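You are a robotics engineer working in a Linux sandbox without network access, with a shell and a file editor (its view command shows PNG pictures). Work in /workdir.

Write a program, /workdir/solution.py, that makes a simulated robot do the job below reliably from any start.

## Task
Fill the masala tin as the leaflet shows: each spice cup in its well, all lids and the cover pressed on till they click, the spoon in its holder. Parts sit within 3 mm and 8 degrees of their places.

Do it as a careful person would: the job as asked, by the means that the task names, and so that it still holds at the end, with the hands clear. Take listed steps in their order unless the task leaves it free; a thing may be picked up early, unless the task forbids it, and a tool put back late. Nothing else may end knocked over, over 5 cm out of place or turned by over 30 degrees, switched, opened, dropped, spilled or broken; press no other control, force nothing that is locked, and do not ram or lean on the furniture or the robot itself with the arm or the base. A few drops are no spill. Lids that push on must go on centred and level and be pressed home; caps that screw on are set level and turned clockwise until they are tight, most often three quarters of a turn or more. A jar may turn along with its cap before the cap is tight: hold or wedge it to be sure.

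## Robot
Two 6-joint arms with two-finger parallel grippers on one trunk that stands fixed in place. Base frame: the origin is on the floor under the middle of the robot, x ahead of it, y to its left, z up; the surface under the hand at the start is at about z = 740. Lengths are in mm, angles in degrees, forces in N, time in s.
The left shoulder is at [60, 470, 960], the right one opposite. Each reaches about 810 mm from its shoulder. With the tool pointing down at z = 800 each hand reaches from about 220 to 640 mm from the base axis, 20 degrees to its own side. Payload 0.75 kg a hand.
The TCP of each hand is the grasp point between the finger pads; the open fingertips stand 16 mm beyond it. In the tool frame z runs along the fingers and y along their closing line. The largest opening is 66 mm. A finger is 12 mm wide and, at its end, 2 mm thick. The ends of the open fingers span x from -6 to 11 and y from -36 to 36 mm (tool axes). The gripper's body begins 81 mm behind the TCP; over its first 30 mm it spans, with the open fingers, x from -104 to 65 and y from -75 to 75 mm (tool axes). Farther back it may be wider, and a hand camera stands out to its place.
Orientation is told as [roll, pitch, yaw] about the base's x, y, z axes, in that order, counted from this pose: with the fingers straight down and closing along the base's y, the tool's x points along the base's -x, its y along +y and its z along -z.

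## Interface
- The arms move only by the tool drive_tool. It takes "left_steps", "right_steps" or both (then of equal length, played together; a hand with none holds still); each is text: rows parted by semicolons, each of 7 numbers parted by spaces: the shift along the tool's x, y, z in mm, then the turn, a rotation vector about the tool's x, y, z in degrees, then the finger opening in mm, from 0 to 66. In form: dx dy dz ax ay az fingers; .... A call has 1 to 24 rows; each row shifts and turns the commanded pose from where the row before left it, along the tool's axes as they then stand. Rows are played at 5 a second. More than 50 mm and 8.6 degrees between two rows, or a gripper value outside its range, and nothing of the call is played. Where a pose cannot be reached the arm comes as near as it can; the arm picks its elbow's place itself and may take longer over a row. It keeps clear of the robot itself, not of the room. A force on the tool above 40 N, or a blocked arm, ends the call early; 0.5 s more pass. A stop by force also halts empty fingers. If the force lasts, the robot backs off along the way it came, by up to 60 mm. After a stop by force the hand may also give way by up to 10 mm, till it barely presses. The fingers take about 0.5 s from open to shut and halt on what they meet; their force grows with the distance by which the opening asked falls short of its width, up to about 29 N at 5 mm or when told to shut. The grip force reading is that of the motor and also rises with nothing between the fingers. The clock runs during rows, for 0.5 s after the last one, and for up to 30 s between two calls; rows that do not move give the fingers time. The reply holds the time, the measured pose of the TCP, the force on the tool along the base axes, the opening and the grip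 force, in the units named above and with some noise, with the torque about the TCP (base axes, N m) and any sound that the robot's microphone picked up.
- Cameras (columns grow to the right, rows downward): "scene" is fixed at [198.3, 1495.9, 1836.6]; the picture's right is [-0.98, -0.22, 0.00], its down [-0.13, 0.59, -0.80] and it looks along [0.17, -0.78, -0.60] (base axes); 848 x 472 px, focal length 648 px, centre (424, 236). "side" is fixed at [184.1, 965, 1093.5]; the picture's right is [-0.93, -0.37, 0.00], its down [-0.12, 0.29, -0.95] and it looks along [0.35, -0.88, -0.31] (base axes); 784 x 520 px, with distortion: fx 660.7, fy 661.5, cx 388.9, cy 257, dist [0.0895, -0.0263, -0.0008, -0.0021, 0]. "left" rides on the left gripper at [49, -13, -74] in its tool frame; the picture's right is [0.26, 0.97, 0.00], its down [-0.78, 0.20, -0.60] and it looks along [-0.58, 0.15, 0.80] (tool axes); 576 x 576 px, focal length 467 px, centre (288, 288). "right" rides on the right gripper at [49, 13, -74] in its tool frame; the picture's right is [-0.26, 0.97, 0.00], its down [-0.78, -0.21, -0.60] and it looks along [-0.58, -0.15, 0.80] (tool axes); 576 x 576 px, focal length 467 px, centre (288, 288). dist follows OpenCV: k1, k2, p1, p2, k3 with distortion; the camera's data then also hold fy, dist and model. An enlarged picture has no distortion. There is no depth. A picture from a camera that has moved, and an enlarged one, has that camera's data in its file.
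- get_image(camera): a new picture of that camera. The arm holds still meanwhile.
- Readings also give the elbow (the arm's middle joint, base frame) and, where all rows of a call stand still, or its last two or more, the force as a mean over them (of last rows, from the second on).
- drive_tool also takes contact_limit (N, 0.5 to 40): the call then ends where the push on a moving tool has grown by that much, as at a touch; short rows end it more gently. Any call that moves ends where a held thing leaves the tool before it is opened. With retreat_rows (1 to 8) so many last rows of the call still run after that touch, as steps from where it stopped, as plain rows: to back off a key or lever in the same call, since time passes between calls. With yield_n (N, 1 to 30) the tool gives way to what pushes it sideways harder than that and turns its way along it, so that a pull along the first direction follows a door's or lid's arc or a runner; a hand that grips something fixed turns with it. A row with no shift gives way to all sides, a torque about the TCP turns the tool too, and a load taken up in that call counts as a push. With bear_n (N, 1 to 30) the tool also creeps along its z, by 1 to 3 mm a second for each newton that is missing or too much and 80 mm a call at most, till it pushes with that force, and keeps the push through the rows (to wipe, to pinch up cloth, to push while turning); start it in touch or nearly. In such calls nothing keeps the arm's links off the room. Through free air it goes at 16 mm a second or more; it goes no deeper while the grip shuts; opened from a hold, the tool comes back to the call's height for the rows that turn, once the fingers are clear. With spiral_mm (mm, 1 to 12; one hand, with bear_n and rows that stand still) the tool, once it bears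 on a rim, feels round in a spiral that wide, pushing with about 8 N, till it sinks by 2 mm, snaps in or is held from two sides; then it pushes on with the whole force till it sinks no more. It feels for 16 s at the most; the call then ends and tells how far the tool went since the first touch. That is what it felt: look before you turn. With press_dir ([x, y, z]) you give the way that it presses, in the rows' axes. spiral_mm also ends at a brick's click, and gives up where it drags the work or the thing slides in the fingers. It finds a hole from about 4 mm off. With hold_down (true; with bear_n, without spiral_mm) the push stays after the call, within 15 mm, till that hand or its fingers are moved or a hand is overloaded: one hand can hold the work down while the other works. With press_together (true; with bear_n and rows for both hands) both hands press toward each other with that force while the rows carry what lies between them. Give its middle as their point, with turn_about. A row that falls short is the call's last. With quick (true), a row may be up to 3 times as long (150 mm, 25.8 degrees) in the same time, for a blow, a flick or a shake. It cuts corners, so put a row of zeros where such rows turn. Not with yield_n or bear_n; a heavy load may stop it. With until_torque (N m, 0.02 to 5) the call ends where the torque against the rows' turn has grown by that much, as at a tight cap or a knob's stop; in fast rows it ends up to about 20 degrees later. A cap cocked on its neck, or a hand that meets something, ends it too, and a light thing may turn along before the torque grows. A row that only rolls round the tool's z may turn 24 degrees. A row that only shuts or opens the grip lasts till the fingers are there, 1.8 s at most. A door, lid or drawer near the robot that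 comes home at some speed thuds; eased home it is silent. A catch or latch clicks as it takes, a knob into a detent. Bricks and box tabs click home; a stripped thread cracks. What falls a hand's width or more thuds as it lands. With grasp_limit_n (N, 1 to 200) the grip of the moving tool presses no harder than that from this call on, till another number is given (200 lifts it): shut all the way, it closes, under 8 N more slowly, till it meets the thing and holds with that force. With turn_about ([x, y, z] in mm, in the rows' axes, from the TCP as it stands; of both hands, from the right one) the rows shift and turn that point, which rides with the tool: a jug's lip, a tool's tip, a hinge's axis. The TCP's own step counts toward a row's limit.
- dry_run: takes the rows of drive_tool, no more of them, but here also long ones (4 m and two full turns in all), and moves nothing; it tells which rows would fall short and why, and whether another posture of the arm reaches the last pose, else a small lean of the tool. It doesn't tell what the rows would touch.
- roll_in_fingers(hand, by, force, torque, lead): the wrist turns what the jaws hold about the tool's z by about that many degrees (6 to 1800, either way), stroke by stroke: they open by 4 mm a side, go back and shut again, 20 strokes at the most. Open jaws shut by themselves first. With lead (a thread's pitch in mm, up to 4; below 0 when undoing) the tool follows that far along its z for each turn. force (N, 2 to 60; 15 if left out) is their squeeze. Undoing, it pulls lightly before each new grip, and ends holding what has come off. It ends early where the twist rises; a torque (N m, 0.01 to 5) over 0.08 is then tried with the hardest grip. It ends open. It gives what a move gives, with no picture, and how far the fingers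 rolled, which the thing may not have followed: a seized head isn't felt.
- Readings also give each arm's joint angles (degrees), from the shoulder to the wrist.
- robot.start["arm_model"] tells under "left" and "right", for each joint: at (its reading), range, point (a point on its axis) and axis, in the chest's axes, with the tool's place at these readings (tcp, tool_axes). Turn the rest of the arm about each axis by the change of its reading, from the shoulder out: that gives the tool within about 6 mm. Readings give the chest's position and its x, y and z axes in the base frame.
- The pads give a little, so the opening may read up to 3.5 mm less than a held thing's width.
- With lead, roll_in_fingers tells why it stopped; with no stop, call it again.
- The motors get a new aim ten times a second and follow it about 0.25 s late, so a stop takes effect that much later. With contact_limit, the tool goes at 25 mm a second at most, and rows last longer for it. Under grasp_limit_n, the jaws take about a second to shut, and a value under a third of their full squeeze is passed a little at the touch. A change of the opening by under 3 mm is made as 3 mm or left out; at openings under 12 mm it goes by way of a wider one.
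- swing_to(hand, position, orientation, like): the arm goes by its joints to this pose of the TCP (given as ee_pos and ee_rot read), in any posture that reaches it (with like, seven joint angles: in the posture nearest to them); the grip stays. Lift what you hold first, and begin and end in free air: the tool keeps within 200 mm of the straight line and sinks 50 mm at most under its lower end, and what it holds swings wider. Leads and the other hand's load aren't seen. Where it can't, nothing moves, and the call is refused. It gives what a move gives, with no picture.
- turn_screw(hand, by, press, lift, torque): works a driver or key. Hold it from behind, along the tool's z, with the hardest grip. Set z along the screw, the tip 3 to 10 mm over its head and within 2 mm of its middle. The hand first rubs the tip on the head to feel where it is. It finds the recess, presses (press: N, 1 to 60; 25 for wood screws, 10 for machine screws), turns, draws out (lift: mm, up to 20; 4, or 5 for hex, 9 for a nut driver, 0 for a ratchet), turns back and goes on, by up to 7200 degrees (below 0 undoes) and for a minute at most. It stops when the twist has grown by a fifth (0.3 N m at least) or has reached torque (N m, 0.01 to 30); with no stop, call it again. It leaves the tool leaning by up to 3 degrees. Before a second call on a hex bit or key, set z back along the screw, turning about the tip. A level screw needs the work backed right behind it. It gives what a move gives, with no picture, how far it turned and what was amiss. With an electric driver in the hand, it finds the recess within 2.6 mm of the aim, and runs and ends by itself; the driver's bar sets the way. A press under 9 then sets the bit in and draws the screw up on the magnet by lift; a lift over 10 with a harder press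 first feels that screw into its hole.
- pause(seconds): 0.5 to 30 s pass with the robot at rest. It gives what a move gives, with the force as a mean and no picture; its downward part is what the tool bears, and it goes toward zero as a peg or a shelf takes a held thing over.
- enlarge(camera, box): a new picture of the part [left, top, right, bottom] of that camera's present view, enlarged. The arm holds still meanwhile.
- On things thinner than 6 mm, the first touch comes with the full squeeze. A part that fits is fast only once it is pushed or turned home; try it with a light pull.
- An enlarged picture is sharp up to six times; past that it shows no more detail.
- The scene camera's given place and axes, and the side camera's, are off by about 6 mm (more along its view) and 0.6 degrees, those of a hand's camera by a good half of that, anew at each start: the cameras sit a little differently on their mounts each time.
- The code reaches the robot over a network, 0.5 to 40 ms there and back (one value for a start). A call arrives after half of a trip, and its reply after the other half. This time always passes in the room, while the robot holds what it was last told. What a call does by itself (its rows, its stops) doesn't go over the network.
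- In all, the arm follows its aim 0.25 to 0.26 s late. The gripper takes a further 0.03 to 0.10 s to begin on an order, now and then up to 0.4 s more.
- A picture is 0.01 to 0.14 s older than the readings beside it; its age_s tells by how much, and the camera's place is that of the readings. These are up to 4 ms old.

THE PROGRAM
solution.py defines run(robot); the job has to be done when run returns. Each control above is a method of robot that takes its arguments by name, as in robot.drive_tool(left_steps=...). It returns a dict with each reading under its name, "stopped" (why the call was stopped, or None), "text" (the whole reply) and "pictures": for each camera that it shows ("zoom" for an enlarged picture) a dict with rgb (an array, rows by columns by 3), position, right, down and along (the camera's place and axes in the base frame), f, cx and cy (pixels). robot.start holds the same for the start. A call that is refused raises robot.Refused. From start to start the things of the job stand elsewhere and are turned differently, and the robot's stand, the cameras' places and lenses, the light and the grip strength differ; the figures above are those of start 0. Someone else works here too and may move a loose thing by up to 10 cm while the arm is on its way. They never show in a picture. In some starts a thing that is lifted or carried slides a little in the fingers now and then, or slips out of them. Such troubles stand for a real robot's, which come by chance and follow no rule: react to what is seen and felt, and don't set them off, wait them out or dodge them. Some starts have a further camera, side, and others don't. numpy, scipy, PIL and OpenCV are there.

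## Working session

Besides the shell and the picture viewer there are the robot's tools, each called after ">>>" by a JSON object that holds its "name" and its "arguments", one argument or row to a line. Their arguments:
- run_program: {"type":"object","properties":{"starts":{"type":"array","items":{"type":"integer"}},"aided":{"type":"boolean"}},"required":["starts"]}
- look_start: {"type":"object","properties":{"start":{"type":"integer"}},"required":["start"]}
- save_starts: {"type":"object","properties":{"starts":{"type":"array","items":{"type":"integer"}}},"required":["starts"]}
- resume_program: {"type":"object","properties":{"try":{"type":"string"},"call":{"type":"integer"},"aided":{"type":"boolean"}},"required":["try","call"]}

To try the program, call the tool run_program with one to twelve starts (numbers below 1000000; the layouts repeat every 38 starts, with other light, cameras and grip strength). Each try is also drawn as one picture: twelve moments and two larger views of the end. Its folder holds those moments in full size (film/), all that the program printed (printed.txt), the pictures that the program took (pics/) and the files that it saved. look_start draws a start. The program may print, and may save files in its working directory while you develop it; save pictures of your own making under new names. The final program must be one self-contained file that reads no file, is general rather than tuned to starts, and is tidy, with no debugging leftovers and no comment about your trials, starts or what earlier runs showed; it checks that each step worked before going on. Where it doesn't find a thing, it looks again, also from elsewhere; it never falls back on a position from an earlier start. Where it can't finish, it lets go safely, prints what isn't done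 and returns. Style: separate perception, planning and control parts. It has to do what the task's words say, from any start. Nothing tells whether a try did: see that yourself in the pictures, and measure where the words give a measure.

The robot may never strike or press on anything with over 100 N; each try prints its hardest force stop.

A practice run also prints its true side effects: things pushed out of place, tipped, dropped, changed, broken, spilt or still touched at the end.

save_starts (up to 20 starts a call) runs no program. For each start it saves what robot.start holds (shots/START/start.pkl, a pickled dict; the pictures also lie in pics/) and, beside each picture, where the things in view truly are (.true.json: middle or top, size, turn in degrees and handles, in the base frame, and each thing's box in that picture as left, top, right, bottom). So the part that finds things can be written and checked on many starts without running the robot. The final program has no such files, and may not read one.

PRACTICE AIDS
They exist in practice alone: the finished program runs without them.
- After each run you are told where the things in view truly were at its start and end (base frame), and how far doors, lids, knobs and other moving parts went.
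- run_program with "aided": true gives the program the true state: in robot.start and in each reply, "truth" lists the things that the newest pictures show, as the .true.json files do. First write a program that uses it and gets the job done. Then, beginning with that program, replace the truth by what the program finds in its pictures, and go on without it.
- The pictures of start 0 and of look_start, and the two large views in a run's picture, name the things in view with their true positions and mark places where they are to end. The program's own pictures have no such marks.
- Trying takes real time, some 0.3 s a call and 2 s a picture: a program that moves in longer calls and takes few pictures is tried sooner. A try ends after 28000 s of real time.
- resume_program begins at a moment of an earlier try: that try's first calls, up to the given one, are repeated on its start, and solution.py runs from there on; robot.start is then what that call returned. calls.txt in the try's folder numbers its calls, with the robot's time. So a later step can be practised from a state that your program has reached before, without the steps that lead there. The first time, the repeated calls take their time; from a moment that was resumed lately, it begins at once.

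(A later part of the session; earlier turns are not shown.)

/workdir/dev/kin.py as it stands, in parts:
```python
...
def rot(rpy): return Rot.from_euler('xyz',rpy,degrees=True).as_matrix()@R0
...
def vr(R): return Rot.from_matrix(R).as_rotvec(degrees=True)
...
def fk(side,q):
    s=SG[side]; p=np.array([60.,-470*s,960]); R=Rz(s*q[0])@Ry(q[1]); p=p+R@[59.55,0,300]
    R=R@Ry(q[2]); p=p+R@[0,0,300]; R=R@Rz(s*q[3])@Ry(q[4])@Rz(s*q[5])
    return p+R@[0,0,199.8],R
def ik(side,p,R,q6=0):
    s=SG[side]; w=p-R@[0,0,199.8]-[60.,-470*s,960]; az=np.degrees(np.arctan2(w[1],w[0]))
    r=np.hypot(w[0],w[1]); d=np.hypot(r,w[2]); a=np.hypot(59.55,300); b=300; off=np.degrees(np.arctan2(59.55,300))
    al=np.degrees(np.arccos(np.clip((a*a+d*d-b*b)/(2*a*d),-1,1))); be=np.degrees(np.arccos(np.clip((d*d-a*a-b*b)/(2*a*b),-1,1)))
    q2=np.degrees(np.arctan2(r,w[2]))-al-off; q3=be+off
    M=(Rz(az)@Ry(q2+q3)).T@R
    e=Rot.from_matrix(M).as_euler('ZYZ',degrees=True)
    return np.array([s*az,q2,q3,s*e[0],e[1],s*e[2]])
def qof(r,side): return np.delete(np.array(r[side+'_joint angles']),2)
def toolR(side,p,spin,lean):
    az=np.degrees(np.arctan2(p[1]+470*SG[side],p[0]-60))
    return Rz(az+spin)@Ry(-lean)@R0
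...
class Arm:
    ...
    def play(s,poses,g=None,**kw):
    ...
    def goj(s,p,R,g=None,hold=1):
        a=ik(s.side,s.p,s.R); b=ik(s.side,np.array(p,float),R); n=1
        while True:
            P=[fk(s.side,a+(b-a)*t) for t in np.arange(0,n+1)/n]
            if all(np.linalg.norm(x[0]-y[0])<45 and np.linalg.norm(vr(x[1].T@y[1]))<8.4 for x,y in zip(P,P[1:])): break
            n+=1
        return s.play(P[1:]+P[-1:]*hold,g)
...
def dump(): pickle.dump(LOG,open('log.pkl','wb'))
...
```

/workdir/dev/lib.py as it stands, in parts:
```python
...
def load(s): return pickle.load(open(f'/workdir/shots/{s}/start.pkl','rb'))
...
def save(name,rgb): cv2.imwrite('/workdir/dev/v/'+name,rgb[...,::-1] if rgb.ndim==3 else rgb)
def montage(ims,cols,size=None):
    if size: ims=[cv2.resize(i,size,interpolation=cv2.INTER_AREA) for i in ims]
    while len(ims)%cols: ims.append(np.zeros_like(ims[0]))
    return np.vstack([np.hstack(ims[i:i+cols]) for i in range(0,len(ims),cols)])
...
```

View /workdir/dev/v/z.png

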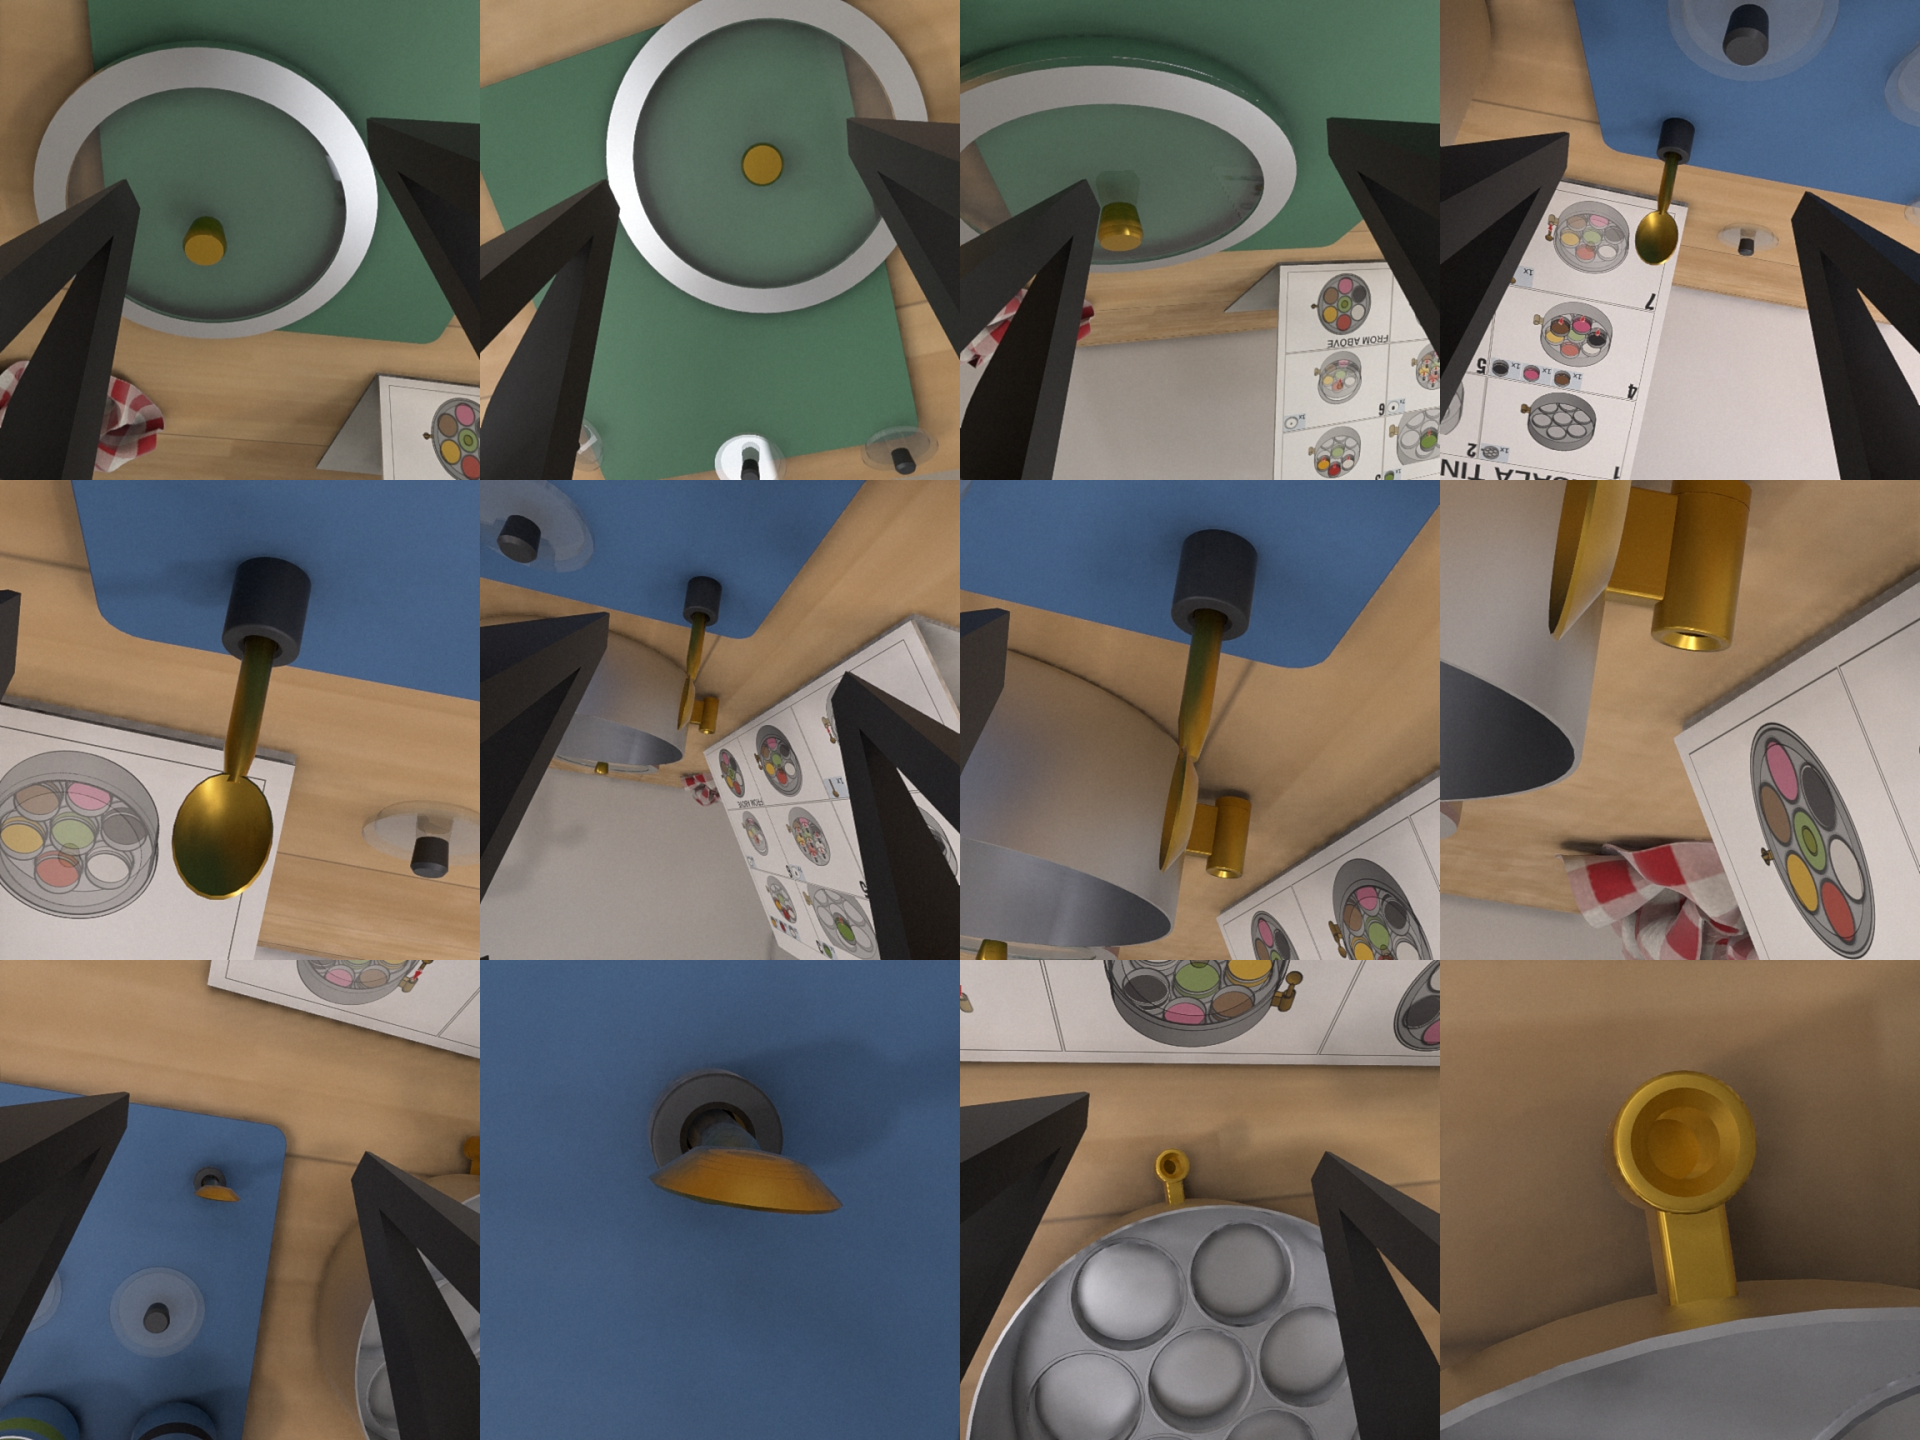

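```bash
cd /workdir && ls && ls dev runs && cat dev/lib.py && cat dev/kin.py
```

```text
dev
pics
runs
shots
solution.py
start0
dev:
calib1.pkl
calib1.py
calib2.py
id1.py
kin.py
lib.py
tin1.py
tinC.pkl
v

runs:
002_start1
004_start0
005_start0
006_start0
006_start38
006_start76
007_start76
import json,pickle,numpy as np,cv2
def load(s): return pickle.load(open(f'/workdir/shots/{s}/start.pkl','rb'))
def truth(s):
    out=[]
    import os
    for c in ['scene','side','left','right']:
        p=f'/workdir/shots/{s}/pics/000_{c}.true.json'
        if not os.path.exists(p): continue
        for t in json.load(open(p))['things']:
            if not any(o['name']==t['name'] and o.get('centre')==t.get('centre') for o in out): out.append(t)
    return out
def save(name,rgb): cv2.imwrite('/workdir/dev/v/'+name,rgb[...,::-1] if rgb.ndim==3 else rgb)
def montage(ims,cols,size=None):
    if size: ims=[cv2.resize(i,size,interpolation=cv2.INTER_AREA) for i in ims]
    while len(ims)%cols: ims.append(np.zeros_like(ims[0]))
    return np.vstack([np.hstack(ims[i:i+cols]) for i in range(0,len(ims),cols)])
def proj(c,p):
    d=np.asarray(p,float)-c['position']; z=d@c['along']
    x=(d@c['right'])/z; y=(d@c['down'])/z
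    if 'dist' in c:
        k1,k2,p1,p2,k3=c['dist']; r=x*x+y*y; k=1+k1*r+k2*r*r+k3*r**3
        x,y=x*k+2*p1*x*y+p2*(r+2*x*x), y*k+p1*(r+2*y*y)+2*p2*x*y
    return np.stack([c['cx']+c['f']*x, c['cy']+c.get('fy',c['f'])*y],-1)
import glob
def pics(run,pat='*'): return [f for f in sorted(glob.glob(f'/workdir/runs/{run}*/pics/{pat}.png')) if '/000_' not in f]
def rd(f): return cv2.imread(f)[...,::-1].copy()
def ortho(c,z=745,x0=200,x1=900,y0=-650,y1=650,res=2.0):
    X,Y=np.meshgrid(np.arange(x1,x0,-res),np.arange(y1,y0,-res),indexing='ij')
    u=proj(c,np.stack([X,Y,X*0+z],-1)).astype('float32')
    return cv2.remap(c['rgb'],u[...,0],u[...,1],cv2.INTER_CUBIC)
np.set_printoptions(suppress=True,linewidth=200,precision=2)
def cam(f):
    c={k:(np.array(v) if isinstance(v,list) else v) for k,v in json.load(open(f[:-4]+'.json')).items()}; c['rgb']=rd(f); return c
def plane(c,o,a,b,ra,rb,res,grid=10,gain=1):
    A,B=np.meshgrid(np.arange(*ra,res),np.arange(*rb,res))
    u=proj(c,np.array(o)+A[...,None]*a+B[...,None]*b).astype('float32')-.5
    im=cv2.remap(c['rgb'],u[...,0],u[...,1],cv2.INTER_CUBIC); im=np.clip(im*float(gain),0,255).astype('uint8'); ov=im.copy()
    for v in np.arange(np.ceil(ra[0]/grid)*grid,ra[1],grid):
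        x=int(round((v-ra[0])/res)); cv2.line(ov,(x,0),(x,9999),(0,255,255) if v else (255,0,0),1); cv2.putText(im,'%d'%v,(x+2,12),0,.35,(255,255,0))
    for v in np.arange(np.ceil(rb[0]/grid)*grid,rb[1],grid):
        y=int(round((v-rb[0])/res)); cv2.line(ov,(0,y),(9999,y),(0,255,255) if v else (255,0,0),1); cv2.putText(im,'%d'%v,(2,y-2),0,.35,(255,255,0))
    return cv2.addWeighted(im,.75,ov,.25,0)
import numpy as np, time, os, pickle
from scipy.spatial.transform import Rotation as Rot
R0=np.diag([-1.,1,-1])
def rot(rpy): return Rot.from_euler('xyz',rpy,degrees=True).as_matrix()@R0
def rpy(R): return Rot.from_matrix(R@R0).as_euler('xyz',degrees=True)
def rv(v): return Rot.from_rotvec(v,degrees=True).as_matrix()
def vr(R): return Rot.from_matrix(R).as_rotvec(degrees=True)
def Rz(a): return rv([0,0,a])
def Ry(a): return rv([0,a,0])
SG={'left':-1,'right':1}
def fk(side,q):
    s=SG[side]; p=np.array([60.,-470*s,960]); R=Rz(s*q[0])@Ry(q[1]); p=p+R@[59.55,0,300]
    R=R@Ry(q[2]); p=p+R@[0,0,300]; R=R@Rz(s*q[3])@Ry(q[4])@Rz(s*q[5])
    return p+R@[0,0,199.8],R
def ik(side,p,R,q6=0):
    s=SG[side]; w=p-R@[0,0,199.8]-[60.,-470*s,960]; az=np.degrees(np.arctan2(w[1],w[0]))
    r=np.hypot(w[0],w[1]); d=np.hypot(r,w[2]); a=np.hypot(59.55,300); b=300; off=np.degrees(np.arctan2(59.55,300))
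    al=np.degrees(np.arccos(np.clip((a*a+d*d-b*b)/(2*a*d),-1,1))); be=np.degrees(np.arccos(np.clip((d*d-a*a-b*b)/(2*a*b),-1,1)))
    q2=np.degrees(np.arctan2(r,w[2]))-al-off; q3=be+off
    M=(Rz(az)@Ry(q2+q3)).T@R
    e=Rot.from_matrix(M).as_euler('ZYZ',degrees=True)
    return np.array([s*az,q2,q3,s*e[0],e[1],s*e[2]])
def qof(r,side): return np.delete(np.array(r[side+'_joint angles']),2)
def toolR(side,p,spin,lean):
    az=np.degrees(np.arctan2(p[1]+470*SG[side],p[0]-60))
    return Rz(az+spin)@Ry(-lean)@R0
LOG=[]
class Arm:
    def __init__(s,robot,side):
        s.robot=robot; s.side=side; s.r=robot.start
        s.p=np.array(s.r[side+'_ee_pos']); s.R=rot(s.r[side+'_ee_rot']); s.g=66
    def play(s,poses,g=None,**kw):
        g=s.g if g is None else g; rows=[]
        for p,R in poses:
            rows.append(list(s.R.T@(p-s.p))+list(vr(s.R.T@R))+[g]); s.p,s.R=p,R
        s.g=g
        for i in range(0,len(rows),24):
            s.r=s.robot.drive_tool(**{s.side+'_steps':';'.join(' '.join('%.3f'%v for v in r) for r in rows[i:i+24])},**kw)
            if s.r['stopped']: print(s.r['text']); break
        r=s.r;k=s.side
        extra=[l for l in r['text'].split('\n') if not l.startswith(('left','right','chest','clock'))]
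        print('%.1f'%r['clock'],k,'cmd',s.p.round(1),'err',(np.array(r[k+'_ee_pos'])-s.p).round(1),'dq',(qof(r,k)-ik(k,s.p,s.R)).round(2),'F',r[k+'_wrist_force'],'w',r[k+'_gripper_width'],r['stopped'],extra)
        return r
    def go(s,p=None,R=None,g=None,step=30,hold=0,**kw):
        R=s.R if R is None else R; p=s.p if p is None else np.array(p,float)
        v=vr(s.R.T@R); n=max(1,int(np.ceil(max(np.linalg.norm(p-s.p)/step,np.linalg.norm(v)/8))))
        return s.play([(s.p+(p-s.p)*t,s.R@rv(v*t)) for t in np.arange(1,n+1)/n]+[(p,R)]*hold,g,**kw)
    def goj(s,p,R,g=None,hold=1):
        a=ik(s.side,s.p,s.R); b=ik(s.side,np.array(p,float),R); n=1
        while True:
            P=[fk(s.side,a+(b-a)*t) for t in np.arange(0,n+1)/n]
            if all(np.linalg.norm(x[0]-y[0])<45 and np.linalg.norm(vr(x[1].T@y[1]))<8.4 for x,y in zip(P,P[1:])): break
            n+=1
        return s.play(P[1:]+P[-1:]*hold,g)
    def snap(s,tag=''):
        r=s.robot.get_image(camera=s.side)
        LOG.append(dict(tag=tag,side=s.side,pic=r['pictures'][s.side],read={k:v for k,v in s.r.items() if k!='pictures'},cmd=(s.p,s.R),truth=r.get('truth')))
        return r
def dump(): pickle.dump(LOG,open('log.pkl','wb'))
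def prj(c,p):
    d=np.array(p)-c['position']; z=d@c['along']
    return np.array([c['cx']+c['f']*(d@c['right'])/z, c['cy']+c['f']*(d@c['down'])/z]),z
def zoom(robot,name,c,p,half,tag=''):
    u,z=prj(c,p); h=max(c['f']*half/z,c['rgb'].shape[0]/12.)
    try:
        r=robot.enlarge(camera=name,box=[float(u[0]-h),float(u[1]-h),float(u[0]+h),float(u[1]+h)]); LOG.append(dict(tag='zoom'+tag,side=name,pic=r['pictures']['zoom']))
    except robot.Refused as e: print('refused',e)
def find(T,n): return [t for t in T if n in t['name']]
def tinc(T):
    t=find(T,'round')[0]; return np.array(t['centre'])-Rz(t['yaw'])@[13,0,32],t['yaw']
```

```bash
cd /workdir && cat dev/calib2.py && cat dev/tin1.py && sed -n '/^def run/,$p' solution.py && cat dev/id1.py
```

```text
from lib import *; from kin import *
from scipy.optimize import least_squares
for s in range(8):
    st=load(s); o=[]
    for k in SG:
        c=st['pictures'][k]; tR=rot(st[k+'_ee_rot']); o+= [tR.T@(c['position']-st[k+'_ee_pos']),(tR.T@c['along']).round(3)*100]
    print(s,*o)
out=pickle.load(open('calib1.pkl','rb'))
for s in out: print(np.array([r[1].T@(r[2]-r[0]) for r in out[s]]).T)
def chain(q,x):
    s=-1; R=rv(x[0:3]); p=np.array([60.,470,880])+x[3:6]+R@[0,0,80]; P=[];A=[]
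    R=R@Rz(s*q[0]); R=R@rv([x[22],0,0]); P.append(p);A.append(R[:,1]); R=R@Ry(q[1]); p=p+R@[59.55,0,300+x[23]]
    P.append(p);A.append(R[:,1]); R=R@Ry(q[2]); p=p+R@[0,0,300+x[24]]; P.append(p);A.append(s*R[:,2]); R=R@Rz(s*q[3]); P.append(p);A.append(R[:,1]); R=R@Ry(q[4])@Rz(s*q[5])
    return p+R@[0,0,199.8],R,P,A
def grav(q):
    p,R,P,A=chain(q,np.zeros(40)); h=P[2]+R[:,2]*75
    M=[((P[0]+P[1])/2,.8),((P[1]+P[2])/2,.75),(h,.7)]
    t=lambda i,ms:sum(np.cross(c-P[i],[0,0,-9.81e-3*m])@A[i] for c,m in ms)
    return np.array([0,t(0,M),t(1,M[1:]),t(2,M[2:]),t(3,M[2:]),0])
def fit(res,sig,show=False):
    qs=[ik('left',r[0],r[1]) for r in res]; gs=[grav(q) for q in qs]
    sg=[np.sign(qs[i]-qs[i-1]) for i in range(len(qs))]
    def f(x):
        o=[]
        for r,q,g,d in zip(res,qs,gs,sg):
            p,R,_,_=chain(q+x[6:12]+g*np.r_[0,x[18:22],0]+d*x[25:31],x)
            cp=p+R@(r[1].T@(r[2]-r[0])+x[12:15]); cR=R@rv(x[15:18])@r[1].T@r[3]
            tip=np.array([0,-15,110.])
            o+=list((cp+cR@tip-r[4]-r[5]@tip)/.5)+list(vr(cR@r[5].T)/.2)
        return np.r_[o,x/sig]
    r=least_squares(f,np.zeros(len(sig))); e=r.fun[:-len(sig)].reshape(-1,6)*[.5,.5,.5,.2,.2,.2]; x=r.x
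    print('  rms',np.sqrt((e**2).mean(0)),'base',x[:6],'off',x[6:12],'mount',x[12:18],'grav',x[18:22],x[22:])
    if show: print(e)
z=1e-4
for name,sig in [('joint',[z]*6+[3]*6+[3]*3+[.4]*3+[1]*4+[z]*9),('base',[3]*3+[20]*3+[3]*6+[3]*3+[.4]*3+[1]*4+[z]*9),('all',[3]*3+[20]*3+[3]*6+[3]*3+[.4]*3+[1]*4+[1,3,3]+[.3]*6)]:
    print(name)
    for s in out: fit(out[s],np.array(sig))
import io,contextlib
src=open('calib2.py').read().split("z=1e-4")[0].replace("    if show: print(e)","    return x")
with contextlib.redirect_stdout(io.StringIO()): exec(src)
from scipy.ndimage import map_coordinates as mc
from scipy.optimize import minimize
z=1e-4
def camR(c): 
    M=np.stack([c['right'],c['down'],c['along']],1); u,s,v=np.linalg.svd(M); return u@v
s=76
x=fit(out[s],np.array([3]*3+[20]*3+[3]*6+[3]*3+[.4]*3+[.05]*4+[z]*9))
L=pickle.load(open('../runs/006_start%d/log.pkl'%s,'rb')); C=[]
for l in L[16:21]:
    c=dict(l['pic']); tp=np.array(l['read']['left_ee_pos']); tR=rot(l['read']['left_ee_rot']); q=ik('left',tp,tR)
    p,R,_,_=chain(q+x[6:12]+grav(q)*np.r_[0,x[18:22],0],x)
    cp=p+R@(tR.T@(c['position']-tp)+x[12:15]); cR=R@rv(x[15:18])@tR.T@camR(c)
    c.update(position=cp,right=cR[:,0],down=cR[:,1],along=cR[:,2]); C.append(c)
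pickle.dump(C,open('tinC.pkl','wb'))
X,Y=np.meshgrid(np.arange(430,590,.3),np.arange(-30,130,.3)); 
E=[]
for c in C:
    g=cv2.GaussianBlur(c['rgb'].mean(2).astype('f4'),(0,0),1); E.append(np.minimum(np.abs(cv2.Laplacian(g,-1)),3))
for zz in np.arange(742,770,1.):
    W=[cv2.remap(e,*(proj(c,np.stack([X,Y,X*0+zz],-1)).astype('f4')-.5).transpose(2,0,1),1) for c,e in zip(C,E)]
    W=[cv2.GaussianBlur(w,(0,0),1.5)-cv2.GaussianBlur(w,(0,0),10) for w in W]
    print(zz,np.array([(W[0]*W[i]).mean()*100 for i in (2,3,4)]))
save('z.png',montage([plane(c,[510,48.5,756],np.array([1,0,0]),np.array([0,-1,0]),(-105,105),(-105,105),.25) for c in (C[0],C[3])],2))
def run(robot):
    L=Arm(robot,'left'); Rr=Arm(robot,'right'); T=robot.start['truth']; c,yaw=tinc(T); hold=c+Rz(yaw)@[114,0,40]
    p=[430,-330,880]; Rr.goj(p,toolR('right',p,0,0),hold=2); Rr.snap()
    p=[520,-330,930]; Rr.goj(p,toolR('right',p,160,-25),hold=2); Rr.snap()
    p=[400,-330,830]; Rr.goj(p,toolR('right',p,0,30),hold=2); Rr.snap()
    p=[300,-400,1000]; Rr.goj(p,toolR('right',p,0,0))
    p=[490,240,830]; L.goj(np.add(p,[0,0,60]),toolR('left',p,20,35)); L.goj(p,toolR('left',p,20,35),hold=2); c=L.snap()['pictures']['left']; zoom(robot,'left',c,[581,230,787],50)
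    p=[575,310,830]; L.goj(np.add(p,[0,0,40]),toolR('left',p,-70,35)); L.goj(p,toolR('left',p,-70,35),hold=2); c=L.snap()['pictures']['left']; zoom(robot,'left',c,[581,230,787],50); zoom(robot,'left',c,hold,45)
    p=[590,230,880]; L.goj(np.add(p,[0,0,40]),toolR('left',p,-160,-30)); L.goj(p,toolR('left',p,-160,-30),hold=2); c=L.snap()['pictures']['left']; zoom(robot,'left',c,[581,230,810],25)
    p=[620,55,860]; L.goj(p,toolR('left',p,-160,-35),hold=2); c=L.snap()['pictures']['left']; zoom(robot,'left',c,hold,25)
    p=[560,100,950]; L.goj(p,toolR('left',p,-160,-35))
    p=[560,30,900]; L.goj(p,toolR('left',p,20,30),hold=2); c=L.snap()['pictures']['left']
    for b in ([130,200,290,360],[280,200,440,360],[200,120,360,280],[200,300,360,460]): robot.enlarge(camera='left',box=b)
    p=[560,400,800]; L.goj(np.add(p,[0,0,100]),toolR('left',p,0,35)); L.goj(p,toolR('left',p,0,35),hold=2); c=L.snap()['pictures']['left']; zoom(robot,'left',c,[600,400,759],35)
    L.go(L.p+[0,0,100])
    rng=np.random.default_rng(0); D=[]
    for p,le in (([330,330,860],0),([520,250,860],0),([600,200,870],10)):
        R=toolR('left',p,20,le); L.goj(p,R); q0=ik('left',L.p,L.R)
        for i in range(30):
            q=q0+rng.uniform(-1,1,6)*[1,2,2,1.2,1.2,1.2]; h=int(rng.integers(1,4)); 
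            r=L.play([fk('left',q)]*h); D.append((q,h,r['left_ee_pos'],r['left_ee_rot'],qof(r,'left'),r['left_wrist_force'],r['left_torque']))
    pickle.dump(D,open('ident.pkl','wb'))
    dump()
from lib import *; from kin import *
D=pickle.load(open('../runs/007_start76/ident.pkl','rb'))
def jac(side,q):
    p,R=fk(side,q); J=[]
    for j in range(6):
        d=np.zeros(6); d[j]=.01; p2,R2=fk(side,q+d); J.append(np.r_[(p2-p)/1000/np.radians(.01),vr(R2@R.T)/.01])
    return np.array(J).T
import matplotlib; matplotlib.use('Agg'); import matplotlib.pyplot as plt
fig,ax=plt.subplots(3,6,figsize=(20,11))
for k in range(3):
    d=D[k*30:k*30+30]; qc=np.array([x[0] for x in d]); qm=np.array([ik('left',np.array(x[2]),rot(x[3])) for x in d]); qj=np.array([x[4] for x in d])
    print((qm-qj).mean(0),(qm-qj).std(0))
    tau=np.array([jac('left',x[4]).T@np.r_[x[5],x[6]] for x in d]); e=qj-qc; mv=np.diff(qj,axis=0)
    for j in range(6):
        ax[0,j].plot(mv[:,j],e[1:,j],'o'); ax[1,j].plot(e[:,j],tau[:,j],'o'); ax[2,j].plot(qc[1:,j]-qj[:-1,j],e[1:,j],'o')
for a in ax.flat: a.grid()
plt.tight_layout(); plt.savefig('v/z.png',dpi=80)
```

```bash
cd /workdir/dev && cat >> lib.py <<'EOF'
def plot(xs,ys,size=(330,300),title='',cols=None,line=False):
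    W,H=size; im=np.full((H,W,3),255,'uint8'); xs=np.asarray(xs,float); ys=np.asarray(ys,float)
    x0,x1,y0,y1=xs.min(),xs.max(),ys.min(),ys.max(); x1+=1e-9; y1+=1e-9
    X=lambda v:int(20+(v-x0)/(x1-x0)*(W-40)); Y=lambda v:int(H-20-(v-y0)/(y1-y0)*(H-40))
    cv2.line(im,(X(0),0),(X(0),H),(200,200,200)); cv2.line(im,(0,Y(0)),(W,Y(0)),(200,200,200)); cv2.rectangle(im,(0,0),(W-1,H-1),(0,0,0))
    pal=[(255,0,0),(0,160,0),(0,0,255),(0,0,0),(255,0,255),(0,200,200)]
    for i,(a,b) in enumerate(zip(xs,ys)):
        cv2.circle(im,(X(a),Y(b)),2,pal[(cols[i] if cols is not None else 0)%6],-1)
        if line and i: cv2.line(im,(X(xs[i-1]),Y(ys[i-1])),(X(a),Y(b)),(150,150,150))
    cv2.putText(im,title,(30,12),0,.4,(0,0,0)); cv2.putText(im,'%.2f'%y1,(2,24),0,.35,(0,0,0)); cv2.putText(im,'%.2f'%y0,(2,H-22),0,.35,(0,0,0)); cv2.putText(im,'%.2f'%x0,(20,H-4),0,.35,(0,0,0)); cv2.putText(im,'%.2f'%x1,(W-45,H-4),0,.35,(0,0,0))
    return im
EOF
cat > id1.py <<'EOF'
from lib import *; from kin import *
D=pickle.load(open('../runs/007_start76/ident.pkl','rb'))
def jac(side,q):
    p,R=fk(side,q); J=[]
    for j in range(6):
        d=np.zeros(6); d[j]=.01; p2,R2=fk(side,q+d); J.append(np.r_[(p2-p)/1000/np.radians(.01),vr(R2@R.T)/.01])
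    return np.array(J).T
qc=np.array([x[0] for x in D]); qm=np.array([ik('left',np.array(x[2]),rot(x[3])) for x in D]); qj=np.array([x[4] for x in D])
print((qm-qj).mean(0),(qm-qj).std(0))
tau=np.array([jac('left',x[4]).T@np.r_[x[5],x[6]] for x in D]); e=qm-qc; ok=np.array([i for i in range(90) if i%30])
ims=[]
for j in range(6): ims.append(plot(qm[ok,j]-qm[ok-1,j],e[ok,j],title='q%d err vs move'%(j+1),cols=ok//30))
for j in range(6): ims.append(plot(e[:,j],tau[:,j],title='tau vs err',cols=np.arange(90)//30))
for j in range(6): ims.append(plot(qc[ok,j]-qm[ok-1,j],e[ok,j],title='err vs asked; col=hold',cols=[D[i][1]-1 for i in ok]))
save('z.png',montage(ims,6))
EOF
python3 id1.py
```

```text
[ 0.   -0.02  0.02 -0.03 -0.05  0.05] [0.04 0.05 0.08 0.04 0.06 0.05]
```

View /workdir/dev/v/z.png

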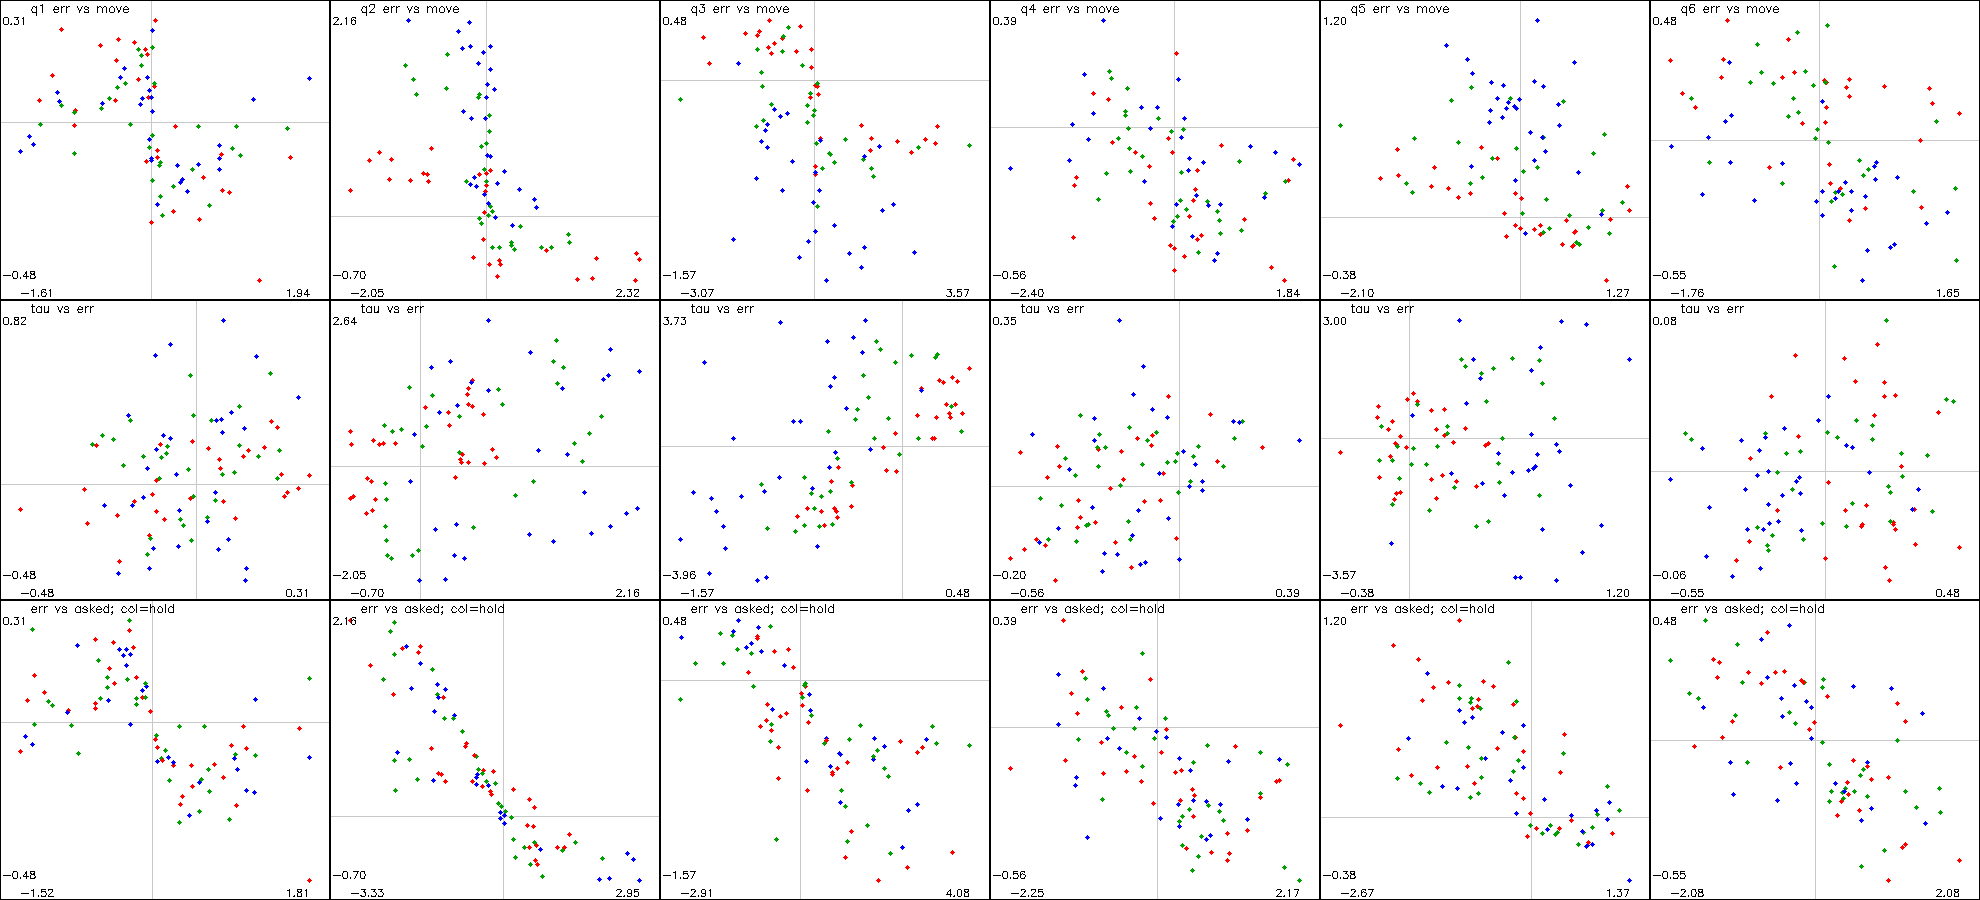

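```bash
cd /workdir && cat dev/kin.py > solution.py && cat >> solution.py <<'EOF'
import builtins
def run(robot):
    global print
    print=lambda *a,**k:None
    L=Arm(robot,'left'); D=[]
    for p in ([400,300,860],[400,30,860]):
        R=toolR('left',p,20,0); L.goj(np.add(p,[0,0,50]),R); L.goj(p,R); q0=ik('left',L.p,L.R)
        for t in list(range(0,10))+list(range(10,-14,-1))+list(range(-14,6)):
            q=q0+t*np.array([.06,.2,.12,.08,.08,.08])
            r=L.play([fk('left',q)]); D.append((q,1,r['left_ee_pos'],r['left_ee_rot'],qof(r,'left'),r['left_wrist_force'],r['left_torque']))
        for i in range(4):
            r=robot.pause(seconds=1); D.append((q,1,r['left_ee_pos'],r['left_ee_rot'],qof(r,'left'),r['left_wrist_force'],r['left_torque']))
    pickle.dump(D,open('ident.pkl','wb'))
    builtins.print(r['text']); builtins.print({k:v for k,v in r.items() if k not in('text','truth')})
    c=robot.get_image(camera='left'); builtins.print({k:v for k,v in c['pictures']['left'].items() if k!='rgb'},c.keys())
EOF
```

```text
(no output)
```

>>> {"name": "run_program", "arguments": {
  "starts": [76],
  "aided": true
}}

```text
start 76: the program ran to its end; ended at 98 s after 121 calls; force stops 0; side effects: none; picture: runs/008_start76/film.png
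truly, at the start (base frame, mm): round spice tin middle [523.0, 49.0, 772.0], turned 3.0 degrees; cardamom cup middle [413.0, 315.0, 766.0], turned -90.0 degrees; turmeric cup middle [292.0, 197.0, 766.0], turned -93.0 degrees; chilli cup middle [501.0, 431.0, 766.0], turned 91.0 degrees; rock salt cup middle [324.0, 497.0, 758.0], turned -2.0 degrees; mustard seed cup middle [413.0, 230.0, 766.0], turned -90.0 degrees; rose petal cup middle [329.0, 315.0, 766.0], turned -90.0 degrees; cumin cup middle [413.0, 400.0, 766.0], turned -90.0 degrees; brass spice spoon middle [581.0, 230.0, 787.0], turned -90.0 degrees; clear cup lid middle [507.0, 333.0, 759.0], turned -145.0 degrees; clear cup lid middle [500.0, 250.0, 759.0], turned -98.0 degrees; clear cup lid middle [600.0, 400.0, 759.0], turned -30.0 degrees; clear cup lid middle [735.0, 305.0, 751.0], turned -92.0 degrees; clear cup lid middle [344.0, -137.0, 757.0], turned -158.0 degrees; clear cup lid middle [297.0, -273.0, 759.0], turned 11.0 degrees; clear cup lid middle [285.0, -385.0, 758.0], turned -120.0 degrees
truly, at the end (base frame, mm): round spice tin middle [523.0, 49.0, 772.0], turned 3.0 degrees; cardamom cup middle [413.0, 315.0, 766.0], turned -90.0 degrees; turmeric cup middle [292.0, 197.0, 766.0], turned -93.0 degrees; chilli cup middle [501.0, 431.0, 766.0], turned 91.0 degrees; rock salt cup middle [324.0, 497.0, 758.0], turned -2.0 degrees; mustard seed cup middle [413.0, 230.0, 766.0], turned -90.0 degrees; rose petal cup middle [329.0, 315.0, 766.0], turned -90.0 degrees; cumin cup middle [413.0, 400.0, 766.0], turned -90.0 degrees; brass spice spoon middle [581.0, 230.0, 787.0], turned -90.0 degrees; clear cup lid middle [507.0, 333.0, 759.0], turned -145.0 degrees; clear cup lid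 middle [500.0, 250.0, 759.0], turned -98.0 degrees; clear cup lid middle [600.0, 400.0, 759.0], turned -30.0 degrees; clear cup lid middle [735.0, 305.0, 751.0], turned -92.0 degrees; clear cup lid middle [344.0, -137.0, 757.0], turned -158.0 degrees; clear cup lid middle [297.0, -273.0, 759.0], turned 11.0 degrees; clear cup lid middle [285.0, -385.0, 758.0], turned -120.0 degrees
clock: 97.7
left_ee_pos: [413.3, 31.9, 889.2]
left_ee_rot: [0.3, -2.0, -31.4]
left_wrist_force: [-3.5, 7.3, 0.6]
left_mean force: [-4.17, 7.39, -0.31]
left_torque: [-0.1, 0.03, 0.08]
left_gripper_width: 66.1
left_gripper_force: 0.1
left_joint angles: [51.5, 46.5, 0.0, 50.1, -0.9, 81.6, 20.2]
left_elbow: [221.1, 267.9, 1123.0]
right_ee_pos: [341.4, -52.6, 958.6]
right_ee_rot: [-0.7, 0.8, 1.3]
right_wrist_force: [-1.1, 0.1, -0.4]
right_mean force: [-1.24, 0.39, -0.18]
right_torque: [0.03, -0.04, 0.11]
right_gripper_width: 66.1
right_gripper_force: 0.1
right_joint angles: [55.9, 31.7, 0.0, 63.3, 0.3, 86.1, 54.5]
right_elbow: [177.0, -298.0, 1184.1]
chest position: [0.1, -0.0, 960.1]
chest axes: [[1.0, 0.0, 0.0], [0.0, 1.0, 0.0], [0.0, 0.0, 1.0]]
{'stopped': None, 'clock': 97.7, 'left_ee_pos': [413.3, 31.9, 889.2], 'left_ee_rot': [0.3, -2.0, -31.4], 'left_wrist_force': [-3.5, 7.3, 0.6], 'left_mean force': [-4.17, 7.39, -0.31], 'left_torque': [-0.1, 0.03, 0.08], 'left_gripper_width': 66.1, 'left_gripper_force': 0.1, 'left_joint angles': [51.5, 46.5, 0.0, 50.1, -0.9, 81.6, 20.2], 'left_elbow': [221.1, 267.9, 1123.0], 'right_ee_pos': [341.4, -52.6, 958.6], 'right_ee_rot': [-0.7, 0.8, 1.3], 'right_wrist_force': [-1.1, 0.1, -0.4], 'right_mean force': [-1.24, 0.39, -0.18], 'right_torque': [0.03, -0.04, 0.11], 'right_gripper_width': 66.1, 'right_gripper_force': 0.1, 'right_joint angles': [55.9, 31.7, 0.0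, 63.3, 0.3, 86.1, 54.5], 'right_elbow': [177.0, -298.0, 1184.1], 'chest position': [0.1, -0.0, 960.1], 'chest axes': [[1.0, 0.0, 0.0], [0.0, 1.0, 0.0], [0.0, 0.0, 1.0]], 'pictures': {}}
{'position': array([363.4,  46.4, 961.9]), 'right': array([ 0.2846,  0.9587, -0.0042]), 'down': array([ 0.7481, -0.2193,  0.6263]), 'along': array([ 0.5995, -0.1814, -0.7796]), 'f': 466.6, 'cx': 288.0, 'cy': 288.0, 'age_s': 0.051} dict_keys(['stopped', 'text', 'taken', 'truth', 'pictures'])
```

```bash
cd /workdir/dev && cat > id2.py <<'EOF'
from lib import *; from kin import *
D=pickle.load(open('../runs/008_start76/ident.pkl','rb'))
def jac(side,q):
    p,R=fk(side,q); J=[]
    for j in range(6):
        d=np.zeros(6); d[j]=.01; p2,R2=fk(side,q+d); J.append(np.r_[(p2-p)/1000/np.radians(.01),vr(R2@R.T)/.01])
    return np.array(J).T
ims=[]
for d in (D[:58],D[58:]):
    qc=np.array([x[0] for x in d]); qm=np.array([ik('left',np.array(x[2]),rot(x[3])) for x in d]); qj=np.array([x[4] for x in d])
    tau=np.array([jac('left',x[4]).T@np.r_[x[5],x[6]] for x in d]); n=np.arange(58)
    for j in range(6): ims.append(plot(np.r_[n,n,n],np.r_[qc[:,j],qm[:,j],qj[:,j]]-qc[0,j],title='q%d cmd red, meas green/blue'%(j+1),cols=np.arange(174)//58,size=(330,250)))
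    for j in range(6): ims.append(plot(n,tau[:,j],title='tau',size=(330,250)))
save('z.png',montage(ims,6))
EOF
python3 id2.py; head -5 ../runs/008_start76/calls.txt | cut -c1-300
```

```text
1 1.6 s drive_tool
2 2.7 s drive_tool
3 3.5 s drive_tool
4 4.2 s drive_tool
5 4.9 s drive_tool
```

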